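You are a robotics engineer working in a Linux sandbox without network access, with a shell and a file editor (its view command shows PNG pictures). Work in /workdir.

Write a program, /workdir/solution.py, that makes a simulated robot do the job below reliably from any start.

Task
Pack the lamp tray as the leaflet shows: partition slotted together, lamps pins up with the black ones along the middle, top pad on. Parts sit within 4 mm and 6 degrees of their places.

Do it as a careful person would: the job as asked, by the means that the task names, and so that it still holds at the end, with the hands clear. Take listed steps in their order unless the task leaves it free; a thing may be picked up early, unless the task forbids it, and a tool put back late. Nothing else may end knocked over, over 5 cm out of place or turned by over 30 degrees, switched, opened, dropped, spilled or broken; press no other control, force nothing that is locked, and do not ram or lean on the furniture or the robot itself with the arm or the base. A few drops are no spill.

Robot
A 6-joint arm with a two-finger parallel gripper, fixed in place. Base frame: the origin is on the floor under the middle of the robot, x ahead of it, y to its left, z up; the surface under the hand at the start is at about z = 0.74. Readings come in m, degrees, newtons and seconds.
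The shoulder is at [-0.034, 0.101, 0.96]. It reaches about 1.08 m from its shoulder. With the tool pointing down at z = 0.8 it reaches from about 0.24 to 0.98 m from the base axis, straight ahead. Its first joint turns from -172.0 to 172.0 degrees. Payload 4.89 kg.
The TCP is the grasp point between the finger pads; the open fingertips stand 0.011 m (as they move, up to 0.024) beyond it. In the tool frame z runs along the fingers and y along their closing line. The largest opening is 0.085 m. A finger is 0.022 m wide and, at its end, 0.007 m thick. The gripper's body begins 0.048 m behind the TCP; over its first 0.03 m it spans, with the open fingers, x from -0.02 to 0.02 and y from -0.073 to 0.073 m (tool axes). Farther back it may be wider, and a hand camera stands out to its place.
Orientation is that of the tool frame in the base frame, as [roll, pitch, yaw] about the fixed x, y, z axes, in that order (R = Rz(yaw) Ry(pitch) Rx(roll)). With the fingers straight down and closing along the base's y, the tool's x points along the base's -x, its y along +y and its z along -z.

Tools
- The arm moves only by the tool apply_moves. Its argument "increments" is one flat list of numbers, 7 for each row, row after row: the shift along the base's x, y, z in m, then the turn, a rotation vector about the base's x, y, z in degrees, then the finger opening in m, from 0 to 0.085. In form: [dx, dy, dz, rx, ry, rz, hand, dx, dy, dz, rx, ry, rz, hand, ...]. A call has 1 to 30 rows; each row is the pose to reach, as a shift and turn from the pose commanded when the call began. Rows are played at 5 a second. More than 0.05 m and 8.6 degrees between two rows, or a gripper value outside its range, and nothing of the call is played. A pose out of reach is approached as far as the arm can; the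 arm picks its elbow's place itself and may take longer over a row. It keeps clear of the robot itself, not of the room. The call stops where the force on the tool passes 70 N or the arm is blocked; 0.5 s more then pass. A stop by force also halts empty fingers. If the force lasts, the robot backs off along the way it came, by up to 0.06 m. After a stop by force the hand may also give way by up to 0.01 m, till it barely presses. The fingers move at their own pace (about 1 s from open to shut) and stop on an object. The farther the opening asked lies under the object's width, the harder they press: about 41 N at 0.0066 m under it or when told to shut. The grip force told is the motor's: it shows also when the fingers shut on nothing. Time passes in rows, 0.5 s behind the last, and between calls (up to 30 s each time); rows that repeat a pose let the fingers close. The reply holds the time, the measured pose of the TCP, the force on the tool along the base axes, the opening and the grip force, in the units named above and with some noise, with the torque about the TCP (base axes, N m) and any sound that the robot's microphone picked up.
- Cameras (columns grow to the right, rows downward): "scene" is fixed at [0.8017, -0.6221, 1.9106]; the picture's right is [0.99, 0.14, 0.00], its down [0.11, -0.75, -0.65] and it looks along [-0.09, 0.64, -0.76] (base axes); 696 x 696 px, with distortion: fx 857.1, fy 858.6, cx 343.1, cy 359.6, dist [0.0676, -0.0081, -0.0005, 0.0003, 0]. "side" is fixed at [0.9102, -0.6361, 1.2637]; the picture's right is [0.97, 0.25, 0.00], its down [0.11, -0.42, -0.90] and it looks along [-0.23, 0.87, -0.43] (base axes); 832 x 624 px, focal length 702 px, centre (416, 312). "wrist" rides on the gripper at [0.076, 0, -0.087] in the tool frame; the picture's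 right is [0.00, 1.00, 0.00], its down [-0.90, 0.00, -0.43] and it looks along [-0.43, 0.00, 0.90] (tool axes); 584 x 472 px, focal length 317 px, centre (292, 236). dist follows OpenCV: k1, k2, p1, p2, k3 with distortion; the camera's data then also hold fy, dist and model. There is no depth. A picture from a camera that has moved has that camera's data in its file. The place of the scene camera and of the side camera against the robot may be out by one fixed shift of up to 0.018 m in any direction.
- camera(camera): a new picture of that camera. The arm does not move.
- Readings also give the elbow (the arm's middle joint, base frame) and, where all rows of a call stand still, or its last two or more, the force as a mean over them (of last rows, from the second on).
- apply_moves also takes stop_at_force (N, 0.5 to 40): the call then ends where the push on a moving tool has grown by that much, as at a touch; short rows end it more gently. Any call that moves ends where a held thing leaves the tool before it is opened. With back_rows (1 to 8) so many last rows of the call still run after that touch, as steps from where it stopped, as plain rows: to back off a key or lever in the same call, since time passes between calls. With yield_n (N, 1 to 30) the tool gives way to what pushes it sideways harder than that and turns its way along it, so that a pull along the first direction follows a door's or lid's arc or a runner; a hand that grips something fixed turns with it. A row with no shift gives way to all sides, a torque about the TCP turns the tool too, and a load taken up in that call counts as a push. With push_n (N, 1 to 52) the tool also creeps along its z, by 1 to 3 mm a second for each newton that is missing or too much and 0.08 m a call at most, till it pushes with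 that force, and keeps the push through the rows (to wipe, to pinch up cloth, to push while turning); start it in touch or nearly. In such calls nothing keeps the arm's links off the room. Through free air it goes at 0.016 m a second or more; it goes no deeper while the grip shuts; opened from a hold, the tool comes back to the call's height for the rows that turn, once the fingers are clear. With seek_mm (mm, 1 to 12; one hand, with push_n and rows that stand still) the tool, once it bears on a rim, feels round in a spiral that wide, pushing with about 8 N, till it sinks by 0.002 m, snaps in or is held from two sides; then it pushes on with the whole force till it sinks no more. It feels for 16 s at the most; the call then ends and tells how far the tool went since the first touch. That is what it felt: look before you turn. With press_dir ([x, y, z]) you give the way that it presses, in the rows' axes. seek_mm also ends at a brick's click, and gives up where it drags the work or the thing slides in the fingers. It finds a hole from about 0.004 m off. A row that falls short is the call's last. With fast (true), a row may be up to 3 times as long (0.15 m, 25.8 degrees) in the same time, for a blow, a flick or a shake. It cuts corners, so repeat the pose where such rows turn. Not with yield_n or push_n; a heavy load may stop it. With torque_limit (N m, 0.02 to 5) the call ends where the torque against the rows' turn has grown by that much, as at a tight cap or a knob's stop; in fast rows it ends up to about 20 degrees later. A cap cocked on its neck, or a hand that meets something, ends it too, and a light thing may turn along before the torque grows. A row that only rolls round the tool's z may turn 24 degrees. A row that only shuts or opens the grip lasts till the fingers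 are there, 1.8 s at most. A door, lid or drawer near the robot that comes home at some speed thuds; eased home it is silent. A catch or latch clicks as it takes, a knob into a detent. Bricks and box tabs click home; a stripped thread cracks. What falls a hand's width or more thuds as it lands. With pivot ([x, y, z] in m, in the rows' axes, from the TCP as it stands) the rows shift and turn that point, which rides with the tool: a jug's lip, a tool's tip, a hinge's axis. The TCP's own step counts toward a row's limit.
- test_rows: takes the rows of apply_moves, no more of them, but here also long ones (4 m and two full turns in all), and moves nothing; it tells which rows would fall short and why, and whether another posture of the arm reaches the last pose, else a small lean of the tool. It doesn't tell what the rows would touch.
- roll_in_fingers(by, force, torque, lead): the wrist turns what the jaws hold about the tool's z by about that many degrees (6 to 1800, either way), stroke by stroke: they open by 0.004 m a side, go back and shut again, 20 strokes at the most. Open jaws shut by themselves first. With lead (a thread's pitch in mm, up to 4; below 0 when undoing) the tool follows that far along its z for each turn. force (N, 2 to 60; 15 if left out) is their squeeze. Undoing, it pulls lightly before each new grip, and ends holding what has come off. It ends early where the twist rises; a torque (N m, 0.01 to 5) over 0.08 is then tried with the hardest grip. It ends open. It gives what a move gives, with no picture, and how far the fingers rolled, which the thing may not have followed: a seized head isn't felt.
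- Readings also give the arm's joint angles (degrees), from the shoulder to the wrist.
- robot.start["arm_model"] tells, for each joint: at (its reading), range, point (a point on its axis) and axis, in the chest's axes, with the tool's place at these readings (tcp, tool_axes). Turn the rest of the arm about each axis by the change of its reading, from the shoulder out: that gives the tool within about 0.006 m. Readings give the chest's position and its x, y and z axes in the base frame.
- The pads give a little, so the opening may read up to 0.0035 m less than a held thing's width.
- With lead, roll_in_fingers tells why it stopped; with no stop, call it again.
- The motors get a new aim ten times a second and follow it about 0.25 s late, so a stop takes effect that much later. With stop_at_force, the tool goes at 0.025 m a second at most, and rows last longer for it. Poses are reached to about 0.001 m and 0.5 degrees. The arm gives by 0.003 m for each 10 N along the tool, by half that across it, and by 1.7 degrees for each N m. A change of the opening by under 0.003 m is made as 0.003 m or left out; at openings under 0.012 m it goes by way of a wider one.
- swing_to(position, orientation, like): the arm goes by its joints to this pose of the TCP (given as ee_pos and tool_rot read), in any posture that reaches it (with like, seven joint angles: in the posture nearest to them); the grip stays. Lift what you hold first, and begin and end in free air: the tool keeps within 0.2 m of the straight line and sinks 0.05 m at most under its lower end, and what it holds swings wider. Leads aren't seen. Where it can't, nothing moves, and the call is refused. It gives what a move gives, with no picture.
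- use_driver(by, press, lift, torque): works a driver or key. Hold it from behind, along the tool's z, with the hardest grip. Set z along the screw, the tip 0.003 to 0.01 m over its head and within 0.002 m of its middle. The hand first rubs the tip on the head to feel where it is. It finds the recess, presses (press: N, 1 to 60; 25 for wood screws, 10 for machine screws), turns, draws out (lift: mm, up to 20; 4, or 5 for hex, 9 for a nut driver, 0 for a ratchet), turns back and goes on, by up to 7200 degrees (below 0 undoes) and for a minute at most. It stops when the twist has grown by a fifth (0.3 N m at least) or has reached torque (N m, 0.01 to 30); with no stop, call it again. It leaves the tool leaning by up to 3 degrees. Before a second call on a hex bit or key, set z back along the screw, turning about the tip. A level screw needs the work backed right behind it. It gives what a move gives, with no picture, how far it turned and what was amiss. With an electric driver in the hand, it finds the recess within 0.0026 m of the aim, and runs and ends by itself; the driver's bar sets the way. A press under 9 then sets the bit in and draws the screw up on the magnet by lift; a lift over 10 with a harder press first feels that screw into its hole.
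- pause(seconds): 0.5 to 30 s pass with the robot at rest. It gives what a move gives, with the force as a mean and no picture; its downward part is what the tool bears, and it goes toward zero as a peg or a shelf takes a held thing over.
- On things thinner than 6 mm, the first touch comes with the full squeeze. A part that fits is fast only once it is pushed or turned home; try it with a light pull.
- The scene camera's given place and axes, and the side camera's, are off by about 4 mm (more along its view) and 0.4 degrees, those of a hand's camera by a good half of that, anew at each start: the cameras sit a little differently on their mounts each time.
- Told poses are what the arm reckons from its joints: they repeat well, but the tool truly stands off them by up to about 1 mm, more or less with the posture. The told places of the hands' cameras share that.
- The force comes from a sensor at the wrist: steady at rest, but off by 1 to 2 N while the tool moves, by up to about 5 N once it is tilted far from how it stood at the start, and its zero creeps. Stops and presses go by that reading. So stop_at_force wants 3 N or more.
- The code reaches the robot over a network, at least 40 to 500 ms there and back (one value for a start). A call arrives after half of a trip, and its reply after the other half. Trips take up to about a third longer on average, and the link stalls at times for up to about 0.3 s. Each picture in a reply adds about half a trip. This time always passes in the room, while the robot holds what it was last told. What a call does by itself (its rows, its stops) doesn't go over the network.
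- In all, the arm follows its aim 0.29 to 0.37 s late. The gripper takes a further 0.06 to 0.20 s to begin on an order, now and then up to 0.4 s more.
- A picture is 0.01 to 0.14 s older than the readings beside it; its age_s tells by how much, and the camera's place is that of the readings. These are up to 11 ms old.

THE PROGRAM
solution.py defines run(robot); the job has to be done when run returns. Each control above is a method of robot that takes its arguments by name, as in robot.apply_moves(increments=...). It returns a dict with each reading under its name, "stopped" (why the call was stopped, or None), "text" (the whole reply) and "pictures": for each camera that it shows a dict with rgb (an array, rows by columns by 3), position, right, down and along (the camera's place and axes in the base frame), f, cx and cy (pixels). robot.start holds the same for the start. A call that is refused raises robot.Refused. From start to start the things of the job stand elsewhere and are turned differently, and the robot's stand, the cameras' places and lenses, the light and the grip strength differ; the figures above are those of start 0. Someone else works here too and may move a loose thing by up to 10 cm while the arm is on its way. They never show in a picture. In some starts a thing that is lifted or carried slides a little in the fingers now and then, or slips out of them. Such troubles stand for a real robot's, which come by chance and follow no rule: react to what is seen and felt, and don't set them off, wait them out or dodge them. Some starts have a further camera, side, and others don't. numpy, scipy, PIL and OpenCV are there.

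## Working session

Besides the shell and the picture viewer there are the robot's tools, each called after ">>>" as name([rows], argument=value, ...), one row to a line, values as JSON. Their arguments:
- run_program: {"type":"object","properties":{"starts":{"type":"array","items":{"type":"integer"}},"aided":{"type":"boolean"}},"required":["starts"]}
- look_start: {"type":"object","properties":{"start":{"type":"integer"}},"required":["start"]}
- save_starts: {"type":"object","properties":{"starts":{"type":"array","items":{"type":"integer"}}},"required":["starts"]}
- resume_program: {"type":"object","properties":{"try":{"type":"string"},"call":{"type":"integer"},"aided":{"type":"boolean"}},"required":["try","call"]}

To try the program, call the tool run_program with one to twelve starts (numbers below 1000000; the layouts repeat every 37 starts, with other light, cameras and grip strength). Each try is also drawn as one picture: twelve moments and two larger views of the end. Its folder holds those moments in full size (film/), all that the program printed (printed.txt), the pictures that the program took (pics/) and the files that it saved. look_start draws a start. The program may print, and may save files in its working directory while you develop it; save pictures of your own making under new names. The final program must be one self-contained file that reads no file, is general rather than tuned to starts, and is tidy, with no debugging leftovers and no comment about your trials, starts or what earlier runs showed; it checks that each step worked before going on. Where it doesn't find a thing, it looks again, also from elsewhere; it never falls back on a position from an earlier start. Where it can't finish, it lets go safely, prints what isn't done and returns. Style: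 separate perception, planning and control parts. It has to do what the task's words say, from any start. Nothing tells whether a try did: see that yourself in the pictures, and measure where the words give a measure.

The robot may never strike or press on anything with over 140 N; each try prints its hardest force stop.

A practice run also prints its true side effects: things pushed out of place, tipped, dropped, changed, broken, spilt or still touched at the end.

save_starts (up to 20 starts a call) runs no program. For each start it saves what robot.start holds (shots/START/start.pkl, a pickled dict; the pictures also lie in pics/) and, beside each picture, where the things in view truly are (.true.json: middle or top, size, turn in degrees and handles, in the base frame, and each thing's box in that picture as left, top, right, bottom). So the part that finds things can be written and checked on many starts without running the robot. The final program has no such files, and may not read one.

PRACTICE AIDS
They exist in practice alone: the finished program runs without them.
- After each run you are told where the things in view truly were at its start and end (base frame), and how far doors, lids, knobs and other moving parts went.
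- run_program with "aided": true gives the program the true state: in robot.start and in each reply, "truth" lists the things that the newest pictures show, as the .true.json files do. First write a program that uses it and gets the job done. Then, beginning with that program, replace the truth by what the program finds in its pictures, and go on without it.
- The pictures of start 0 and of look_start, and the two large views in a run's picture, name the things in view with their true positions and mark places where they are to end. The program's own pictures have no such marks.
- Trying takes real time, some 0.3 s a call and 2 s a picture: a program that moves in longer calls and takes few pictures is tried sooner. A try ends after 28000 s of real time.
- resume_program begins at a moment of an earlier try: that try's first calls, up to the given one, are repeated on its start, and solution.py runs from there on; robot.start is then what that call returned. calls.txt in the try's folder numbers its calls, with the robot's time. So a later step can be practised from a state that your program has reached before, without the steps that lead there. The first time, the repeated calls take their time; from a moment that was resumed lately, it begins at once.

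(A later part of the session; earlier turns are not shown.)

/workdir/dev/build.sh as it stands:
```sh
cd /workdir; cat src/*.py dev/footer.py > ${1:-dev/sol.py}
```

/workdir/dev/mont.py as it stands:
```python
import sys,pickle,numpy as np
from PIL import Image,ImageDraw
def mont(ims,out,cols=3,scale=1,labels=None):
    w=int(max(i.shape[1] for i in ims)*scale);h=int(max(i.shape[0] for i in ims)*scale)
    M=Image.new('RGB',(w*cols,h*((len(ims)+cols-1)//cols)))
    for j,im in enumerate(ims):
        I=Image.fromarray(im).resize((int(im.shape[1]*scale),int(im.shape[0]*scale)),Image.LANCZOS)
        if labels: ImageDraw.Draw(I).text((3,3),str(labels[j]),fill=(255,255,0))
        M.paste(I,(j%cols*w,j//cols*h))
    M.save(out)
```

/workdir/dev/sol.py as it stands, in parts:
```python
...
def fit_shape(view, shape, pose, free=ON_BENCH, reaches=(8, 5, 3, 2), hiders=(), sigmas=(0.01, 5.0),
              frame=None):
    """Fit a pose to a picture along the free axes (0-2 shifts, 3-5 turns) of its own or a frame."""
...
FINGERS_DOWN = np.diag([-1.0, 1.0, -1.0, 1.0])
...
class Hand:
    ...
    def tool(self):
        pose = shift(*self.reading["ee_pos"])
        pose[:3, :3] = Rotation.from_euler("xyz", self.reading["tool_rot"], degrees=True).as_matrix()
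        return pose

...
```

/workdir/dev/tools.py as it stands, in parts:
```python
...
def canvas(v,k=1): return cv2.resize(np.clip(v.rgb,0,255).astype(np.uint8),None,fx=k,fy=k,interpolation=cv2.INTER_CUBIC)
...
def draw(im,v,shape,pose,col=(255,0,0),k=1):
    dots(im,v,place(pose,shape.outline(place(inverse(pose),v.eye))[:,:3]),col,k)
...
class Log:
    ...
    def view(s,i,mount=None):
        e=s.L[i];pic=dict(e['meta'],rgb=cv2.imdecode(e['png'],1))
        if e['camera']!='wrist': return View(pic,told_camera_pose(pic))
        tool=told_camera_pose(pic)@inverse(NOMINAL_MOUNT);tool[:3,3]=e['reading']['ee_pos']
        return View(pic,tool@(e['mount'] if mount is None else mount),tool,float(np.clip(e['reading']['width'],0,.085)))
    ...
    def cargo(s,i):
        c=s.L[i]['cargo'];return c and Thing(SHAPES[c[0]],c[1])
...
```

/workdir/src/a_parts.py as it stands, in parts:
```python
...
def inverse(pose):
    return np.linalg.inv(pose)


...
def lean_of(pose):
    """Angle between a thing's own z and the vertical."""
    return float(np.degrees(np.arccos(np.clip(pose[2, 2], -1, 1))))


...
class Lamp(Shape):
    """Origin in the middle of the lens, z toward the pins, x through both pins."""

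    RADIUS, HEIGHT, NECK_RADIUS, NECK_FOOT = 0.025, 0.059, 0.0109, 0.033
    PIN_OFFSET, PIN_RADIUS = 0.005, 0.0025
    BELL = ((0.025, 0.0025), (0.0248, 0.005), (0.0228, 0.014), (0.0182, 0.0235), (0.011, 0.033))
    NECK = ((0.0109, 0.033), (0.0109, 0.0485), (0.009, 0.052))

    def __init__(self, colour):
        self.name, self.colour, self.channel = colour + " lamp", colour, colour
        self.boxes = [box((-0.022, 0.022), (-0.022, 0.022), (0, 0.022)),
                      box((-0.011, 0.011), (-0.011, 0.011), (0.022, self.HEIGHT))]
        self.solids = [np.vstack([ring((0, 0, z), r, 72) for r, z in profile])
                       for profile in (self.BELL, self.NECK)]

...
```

View /workdir/start0/pics/000_scene.png

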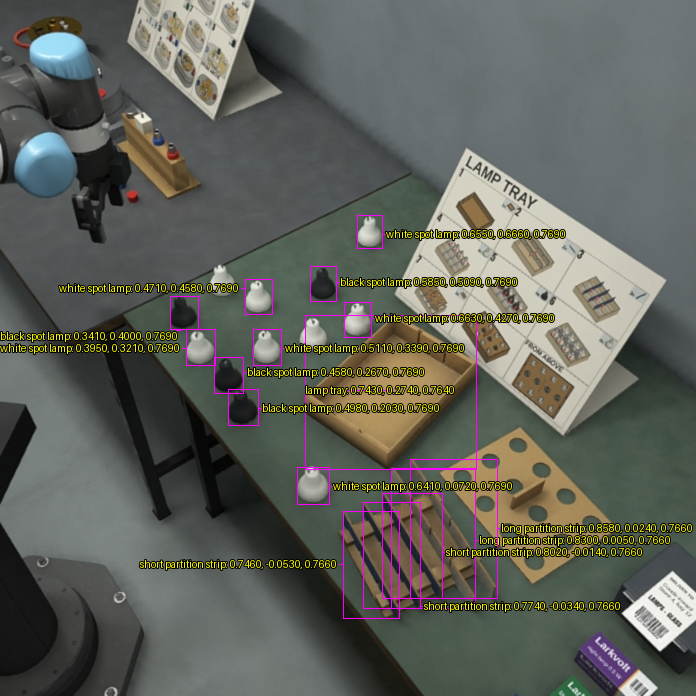

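```bash
cd /workdir && ls runs runs/006* | head -60 && cat runs/006_start1/printed.txt | cut -c1-220 | head -120
```

```text
runs:
003_start0
004_start0
005_start0
006_start1
006_start36
006_start6
006_start9

runs/006_start1:
calls.txt
film
film.png
log.pkl
pics
printed.txt
solution.py

runs/006_start36:
calls.txt
film
film.png
log.pkl
pics
printed.txt
solution.py

runs/006_start6:
calls.txt
film
film.png
log.pkl
pics
printed.txt
solution.py

runs/006_start9:
calls.txt
film
film.png
log.pkl
pics
printed.txt
solution.py
PIC 0 call 1 scene t 0.0
PIC 1 call 3 wrist t 4.0
PIC 2 call 5 wrist t 8.6
PIC 3 call 7 wrist t 12.4
PIC 4 call 9 wrist t 16.5
PIC 5 call 11 wrist t 19.4
PIC 6 call 13 wrist t 23.4
PIC 7 call 15 wrist t 27.4
    calibrated [-2.5 0.5 -3.4 | -0.2 -0.1 0.0] [701.4 151.4 740.0 | 0.0 0.0 131.3] 0.7978
PIC 8 call 18 wrist t 35.5
    strip [770.7 -103.0 748.0 | 0.0 0.0 -41.1] 0.9500 0.0001 0.3121
    gripped 0.0029 [0.9 0.0 41.3 | -0.0 -179.8 0.0]
PIC 9 call 25 wrist t 49.4
PIC 10 call 27 wrist t 52.7
    tray [-0.1 0.1 0.0 | 0.0 0.0 0.0] 0.9790 0.0000
PIC 11 call 31 wrist t 61.9
    lowered 0.0008 (-0.2000 0.1000 0.9000) (-0.0200 -0.0200 0.0200)
PIC 12 call 36 wrist t 72.2
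PIC 13 call 38 wrist t 75.4
    strip [748.7 -128.8 748.0 | 0.0 0.0 -41.1] 0.8673 0.0001 0.3134
    gripped 0.0029 [-0.3 0.0 41.4 | 0.6 -179.8 -0.6]
PIC 14 call 45 wrist t 89.5
PIC 15 call 47 wrist t 92.8
    tray [-0.1 -0.1 0.0 | 0.0 0.0 0.0] 1.0000 0.0000
PIC 16 call 49 wrist t 96.6
    lowered 0.0004 (0.3000 0.1000 0.8000) (-0.0100 0.0700 -0.0100)
PIC 17 call 54 wrist t 107.2
PIC 18 call 56 wrist t 110.5
    strip [726.2 -154.4 748.0 | 0.0 0.0 -41.1] 0.9778 0.0001 0.3004
    gripped 0.0029 [0.3 0.0 41.5 | -0.0 179.7 0.2]
PIC 19 call 64 wrist t 126.8
PIC 20 call 66 wrist t 131.0
    tray [-0.2 0.0 0.0 | 0.0 0.0 0.5] 0.9651 0.0000
PIC 21 call 68 wrist t 134.7
STOP call 69 stopped in row 15: the force on the tool changed by as much as was asked; the commanded po [0.7014, 0.1523, 0.7998] [0.6, 0.5, -0.1] [-0.07, 0.09, 0.0] 0.0029
    lowered 0.0133 (0.6000 0.5000 -0.1000) (-0.0700 0.0900 0.0000)
PIC 22 call 72 wrist t 142.8
    tray [-0.1 0.1 0.0 | 0.0 0.0 0.0] 0.9692 0.0000
PIC 23 call 74 wrist t 146.6
    lowered 0.0001 (0.0000 0.5000 0.5000) (-0.0800 0.0100 0.0100)
PIC 24 call 79 wrist t 156.8
PIC 25 call 81 wrist t 160.9
    strip [703.8 -180.0 748.0 | 0.0 0.0 -41.1] 0.9778 0.0001 0.2180
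    gripped 0.0029 [0.4 0.0 41.1 | 0.1 -179.6 0.3]
PIC 26 call 88 wrist t 174.8
PIC 27 call 90 wrist t 179.0
    tray [0.1 -0.2 0.0 | 0.0 0.0 -0.0] 0.9784 0.0000
PIC 28 call 93 wrist t 185.4
    lowered 0.0008 (0.6000 0.4000 0.4000) (-0.0500 0.1100 0.0100)
PIC 29 call 98 wrist t 195.8
PIC 30 call 100 wrist t 199.9
    strip [681.4 -205.8 748.0 | 0.0 0.0 -41.1] 0.7556 0.0001 0.2166
    gripped 0.0029 [-0.2 0.0 40.8 | -0.1 -179.7 -0.2]
PIC 31 call 108 wrist t 216.3
PIC 32 call 110 wrist t 220.5
    tray [0.0 0.1 0.0 | 0.0 0.0 -0.1] 0.9773 0.0000
PIC 33 call 112 wrist t 224.3
    lowered 0.0003 (1.0000 0.2000 0.7000) (-0.0300 0.1600 0.0100)
PIC 34 call 117 wrist t 234.7
PIC 35 call 118 scene t 234.7
PIC 36 call 120 wrist t 238.6
    search [0.40620706 0.05060918 0.74003293] (white lamp[491.8 19.4 740.0 | 0.0 0.0 0.0] white lamp[479.7 232.2 740.0 | 0.0 0.0 0.0] white lamp[600.5 346.3 740.0 | 0.0 0.0 0.0] white lamp[448.6 362.5 740.0 | 0.0 0.0 0.0
PIC 37 call 122 wrist t 242.7
    lamp [599.9 345.1 740.0 | 0.0 0.0 0.0] [599.6 344.9 740.0 | 0.0 0.0 82.0] 0.2865
    gripped 0.0223 [-0.0 0.0 59.9 | -126.9 -127.4 0.1]
PIC 38 call 130 wrist t 260.4
    tray [-0.1 -0.1 0.0 | 0.0 0.0 0.0] 1.0000 0.0001
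    lowered 0.0005 (0.8000 0.3000 0.0000) (-0.0400 0.1200 0.0200)
PIC 39 call 137 wrist t 276.3
PIC 40 call 139 wrist t 279.0
    lamp [479.5 231.6 740.0 | 0.0 0.0 0.0] [479.0 231.3 740.0 | 0.0 0.0 156.0] 0.2119
    gripped 0.0223 [0.1 0.0 61.2 | 155.9 89.8 0.1]
PIC 41 call 147 wrist t 295.9
    tray [0.4 0.0 0.0 | 0.0 0.0 0.1] 0.9952 0.0000
    lowered 0.0019 (-1.1000 0.3000 4.8000) (-0.0600 0.0000 0.0100)
PIC 42 call 156 wrist t 317.7
PIC 43 call 158 wrist t 320.9
    lamp [491.7 19.6 740.0 | 0.0 0.0 0.0] [489.7 22.6 740.0 | 0.0 0.0 75.0] 0.0274
PIC 44 call 160 wrist t 323.1
    lamp [491.6 19.3 740.0 | 0.0 0.0 0.0] [491.4 19.6 740.0 | 0.0 0.0 81.0] 0.1544
    gripped 0.0223 [0.2 0.0 61.0 | -142.4 -109.8 -0.4]
PIC 45 call 168 wrist t 340.6
    tray [-0.0 0.2 0.0 | 0.0 0.0 0.0] 0.9959 0.0001
    lowered 0.0003 (0.2000 0.1000 0.4000) (-0.0200 0.0400 0.0100)
PIC 46 call 174 wrist t 354.0
PIC 47 call 176 wrist t 356.7
    lamp [599.6 46.1 740.0 | 0.0 0.0 0.0] [597.6 48.9 740.0 | 0.0 0.0 72.0] 0.0528
PIC 48 call 178 wrist t 358.9
    lamp [599.4 45.9 740.0 | 0.0 0.0 0.0] [598.6 45.7 740.0 | 0.0 0.0 72.0] 0.1668
    gripped 0.0223 [-0.3 0.0 59.9 | -142.8 -109.3 -0.4]
PIC 49 call 186 wrist t 377.0
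    tray [0.1 -0.4 0.0 | 0.0 0.0 -0.0] 0.9861 0.0001
    lowered 0.0004 (0.2000 0.2000 0.2000) (-0.0500 0.0500 0.0000)
PIC 50 call 193 wrist t 393.0
PIC 51 call 195 wrist t 396.4
    lamp [441.6 95.4 740.0 | 0.0 0.0 0.0] [441.1 95.4 740.0 | 0.0 0.0 72.0] 0.3974
    gripped 0.0223 [-0.3 0.0 60.7 | 127.0 127.5 -0.3]
PIC 52 call 203 wrist t 414.4
    tray [-0.0 0.3 0.0 | 0.0 0.0 -0.1] 0.9855 0.0000
STOP call 208 stopped in row 18: the force on the tool changed by as much as was asked; the commanded po [0.6443, 0.2156, 0.8102] [0.2, 0.7, 1.6] [-0.08, 0.0, 0.01] 0.0223
    lowered 0.0045 (0.2000 0.7000 1.6000) (-0.0800 0.0000 0.0100)
PIC 53 call 211 wrist t 434.1
    tray [0.1 0.2 0.0 | 0.0 0.0 -0.0] 0.9806 0.0000
STOP call 213 stopped in row 18: the force on the tool changed by as much as was asked; the commanded po [0.6438, 0.2155, 0.8099] [0.3, 0.7, 1.3] [-0.1, 0.02, 0.01] 0.0223
    lowered 0.0042 (0.3000 0.7000 1.3000) (-0.1000 0.0200 0.0100)
PIC 54 call 216 wrist t 445.9
    tray [-0.3 -0.3 0.0 | 0.0 0.0 0.0] 1.0000 0.0000
STOP call 221 stopped in row 19: the force on the tool changed by as much as was asked; the commanded po [0.6441, 0.2154, 0.81] [0.6, 0.5, 1.5] [-0.07, 0.05, 0.02] 0.0223
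    lowered 0.0043 (0.6000 0.5000 1.5000) (-0.0700 0.0500 0.0200)
Not done: blocked
cpu 6.425655346 calls 222 pics 55
```

```bash
cd /workdir && python3 - <<'E'
import re
s=open('src/a_parts.py').read()
s=s.replace('''    BELL = ((0.025, 0.0025), (0.0248, 0.005), (0.0228, 0.014), (0.0182, 0.0235), (0.011, 0.033))
    NECK = ((0.0109, 0.033), (0.0109, 0.0485), (0.009, 0.052))''','''    BELL = ((0.025, 0.0015), (0.0249, 0.005), (0.024, 0.0095), (0.0228, 0.014), (0.0202, 0.019),
            (0.0179, 0.0235), (0.011, 0.033))
    NECK = ((0.0112, 0.033), (0.011, 0.0485), (0.0085, 0.052))''')
open('src/a_parts.py','w').write(s)
E
cat > dev/t14.py <<'E'
from tools import *
ims=[]
for st in (1,9,36):
    L=Log(6,st)
    for i in range(len(L)):
        c=L.cargo(i)
        if c and isinstance(c.shape,Lamp):
            v=L.view(i)
            held=v.tool@c.pose
            f=fit_shape(v,c.shape,held,(0,2),(16,10,6,3,2),frame=v.tool,sigmas=(0.006,3))
            g=fit_shape(v,c.shape,held,(0,2,4),(16,10,6,3,2),frame=v.tool,sigmas=(0.006,3))
            print(st,i,c.shape.name,'tilt %.0f'%lean_of(v.tool@FINGERS_DOWN),fmt(inverse(v.tool)@f.pose@inverse(c.pose)),'%.2f %.2f'%(f.support,f.spread*1e3),'|',fmt(inverse(v.tool)@g.pose@inverse(c.pose)),'%.2f %.2f'%(g.support,g.spread*1e3))
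            im=canvas(v,2);draw(im,v,c.shape,f.pose,k=2);ims.append(im[200:760,300:860])
mont(ims[:8]+ims[-8:],'/workdir/v/a.png',4,0.75)
E
python3 dev/t14.py
```

```text
1 38 white lamp tilt 0 [0.3 0.0 -2.7 | -0.0 -0.0 0.0] 0.85 0.27 | [1.3 0.0 -1.7 | -0.0 -1.4 0.0] 0.85 0.59
1 41 white lamp tilt 0 [1.0 0.0 1.0 | -0.0 0.0 -0.0] 0.81 0.20 | [1.2 0.0 0.9 | -0.0 -0.2 -0.0] 0.79 0.47
1 45 white lamp tilt 0 [0.1 0.0 -0.7 | -0.0 -0.0 -0.0] 0.75 0.23 | [0.3 0.0 -0.9 | 0.0 -0.1 0.0] 0.75 0.74
1 49 white lamp tilt 0 [0.2 -0.0 -1.2 | -0.0 -0.0 0.0] 0.71 0.28 | [1.5 -0.0 -2.3 | 0.0 -1.1 0.0] 0.68 0.82
1 52 black lamp tilt 0 [2.4 -0.0 -3.9 | 0.0 0.0 0.0] 0.49 0.28 | [-6.1 -0.0 3.5 | 0.0 7.1 0.0] 0.67 0.88
1 53 black lamp tilt 0 [0.0 -0.0 3.4 | -0.0 0.0 0.0] 0.73 0.31 | [-5.9 -0.0 3.4 | 0.0 6.8 0.0] 0.67 0.87
1 54 black lamp tilt 1 [1.9 -0.0 -2.6 | 0.0 0.0 -0.0] 0.61 0.26 | [-3.9 0.0 2.5 | 0.0 4.9 -0.0] 0.75 0.73
9 36 white lamp tilt 0 [-0.0 -0.0 -0.4 | -0.0 -0.0 0.0] 0.88 0.23 | [1.2 -0.0 -1.4 | 0.0 -1.0 0.0] 0.93 0.60
9 39 white lamp tilt 0 [-0.2 0.0 -0.7 | -0.0 0.0 -0.0] 0.88 0.24 | [1.1 0.0 -1.7 | -0.0 -1.1 -0.0] 0.90 0.53
9 43 white lamp tilt 0 [0.3 -0.0 -1.2 | -0.0 -0.0 -0.0] 0.74 0.21 | [0.9 -0.0 -1.7 | 0.0 -0.7 -0.0] 0.80 0.52
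9 47 white lamp tilt 0 [0.6 -0.0 -2.0 | -0.0 0.0 0.0] 0.80 0.19 | [-0.2 -0.0 -1.4 | -0.0 0.7 0.0] 0.82 0.54
9 50 black lamp tilt 0 [0.2 0.0 -3.5 | 0.0 -0.0 0.0] 0.72 0.24 | [0.4 0.0 -1.1 | -0.0 -1.1 0.0] 0.86 0.62
9 53 black lamp tilt 0 [-1.1 0.0 0.2 | -0.0 0.0 -0.0] 0.77 0.25 | [-1.6 0.0 -0.9 | 0.0 1.0 -0.0] 0.80 0.73
9 56 black lamp tilt 1 [-1.3 0.0 0.1 | 0.0 -0.0 0.0] 0.95 0.20 | [1.1 0.0 -1.9 | 0.0 -2.0 0.0] 0.92 0.64
9 59 black lamp tilt 0 [-1.3 -0.0 0.4 | 0.0 0.0 -0.0] 0.88 0.21 | [-0.8 -0.0 0.1 | 0.0 -0.5 -0.0] 0.90 0.57
9 62 white lamp tilt 0 [0.2 0.0 -1.0 | 0.0 0.0 0.0] 0.87 0.20 | [1.3 0.0 -1.9 | -0.0 -1.1 0.0] 0.90 0.57
9 65 white lamp tilt 0 [0.6 0.0 -1.5 | -0.0 0.0 0.0] 0.92 0.22 | [1.8 0.0 -2.3 | -0.0 -1.2 -0.0] 0.90 0.59
9 68 white lamp tilt 0 [0.1 -0.0 -1.3 | 0.0 -0.0 0.0] 0.85 0.21 | [0.4 -0.0 -1.6 | 0.0 -0.4 0.0] 0.85 0.54
9 71 white lamp tilt 0 [0.3 0.0 -1.6 | -0.0 -0.0 0.0] 0.80 0.20 | [0.7 0.0 -1.8 | -0.0 -0.5 -0.0] 0.80 0.57
36 40 white lamp tilt 4 [-0.5 -0.0 -1.7 | -0.0 0.0 0.0] 0.78 0.21 | [0.9 -0.0 -2.3 | -0.0 -1.3 -0.0] 0.78 0.73
36 44 white lamp tilt 0 [-0.1 -0.0 -0.9 | -0.0 0.0 0.0] 0.65 0.24 | [1.1 0.0 -1.6 | -0.0 -1.6 0.0] 0.64 0.65
36 47 white lamp tilt 0 [-0.3 -0.0 -0.1 | 0.0 -0.0 0.0] 0.63 0.19 | [0.7 -0.0 -0.7 | -0.0 -0.9 0.0] 0.69 0.68
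36 50 white lamp tilt 0 [-0.7 0.0 -0.2 | -0.0 0.0 0.0] 0.73 0.20 | [-1.0 -0.0 -0.0 | -0.0 0.2 0.0] 0.73 0.62
36 53 black lamp tilt 0 [-1.1 -0.0 0.5 | -0.0 0.0 0.0] 0.83 0.19 | [-0.5 -0.0 0.0 | -0.0 -0.5 0.0] 0.84 0.65
36 57 black lamp tilt 0 [-1.4 0.0 0.5 | 0.0 -0.0 0.0] 0.71 0.20 | [-1.4 -0.0 0.5 | 0.0 0.0 0.0] 0.68 0.76
36 60 black lamp tilt 0 [-1.4 -0.0 0.2 | -0.0 -0.0 0.0] 0.66 0.21 | [8.0 -0.0 -8.0 | -0.0 -6.7 0.0] 0.70 0.87
36 65 black lamp tilt 1 [-0.9 -0.0 0.7 | 0.0 0.0 0.0] 0.74 0.24 | [1.8 -0.0 0.8 | 0.0 -3.0 0.0] 0.73 0.60
36 68 white lamp tilt 0 [-0.7 0.0 -0.4 | -0.0 -0.0 0.0] 0.76 0.22 | [-1.2 -0.0 -0.1 | -0.0 0.5 0.0] 0.70 0.78
36 72 white lamp tilt 0 [-0.8 0.0 0.2 | 0.0 0.0 -0.0] 0.71 0.18 | [-0.9 0.0 0.2 | 0.0 0.0 -0.0] 0.71 0.66
36 75 white lamp tilt 0 [-1.1 -0.0 -0.0 | 0.0 -0.0 -0.0] 0.80 0.20 | [-1.1 0.0 0.0 | 0.0 0.0 -0.0] 0.80 0.72
36 78 white lamp tilt 1 [0.7 -0.0 -4.9 | -0.0 0.0 0.0] 0.66 0.27 | [2.2 0.0 -5.8 | -0.0 -1.3 0.0] 0.66 0.62
```

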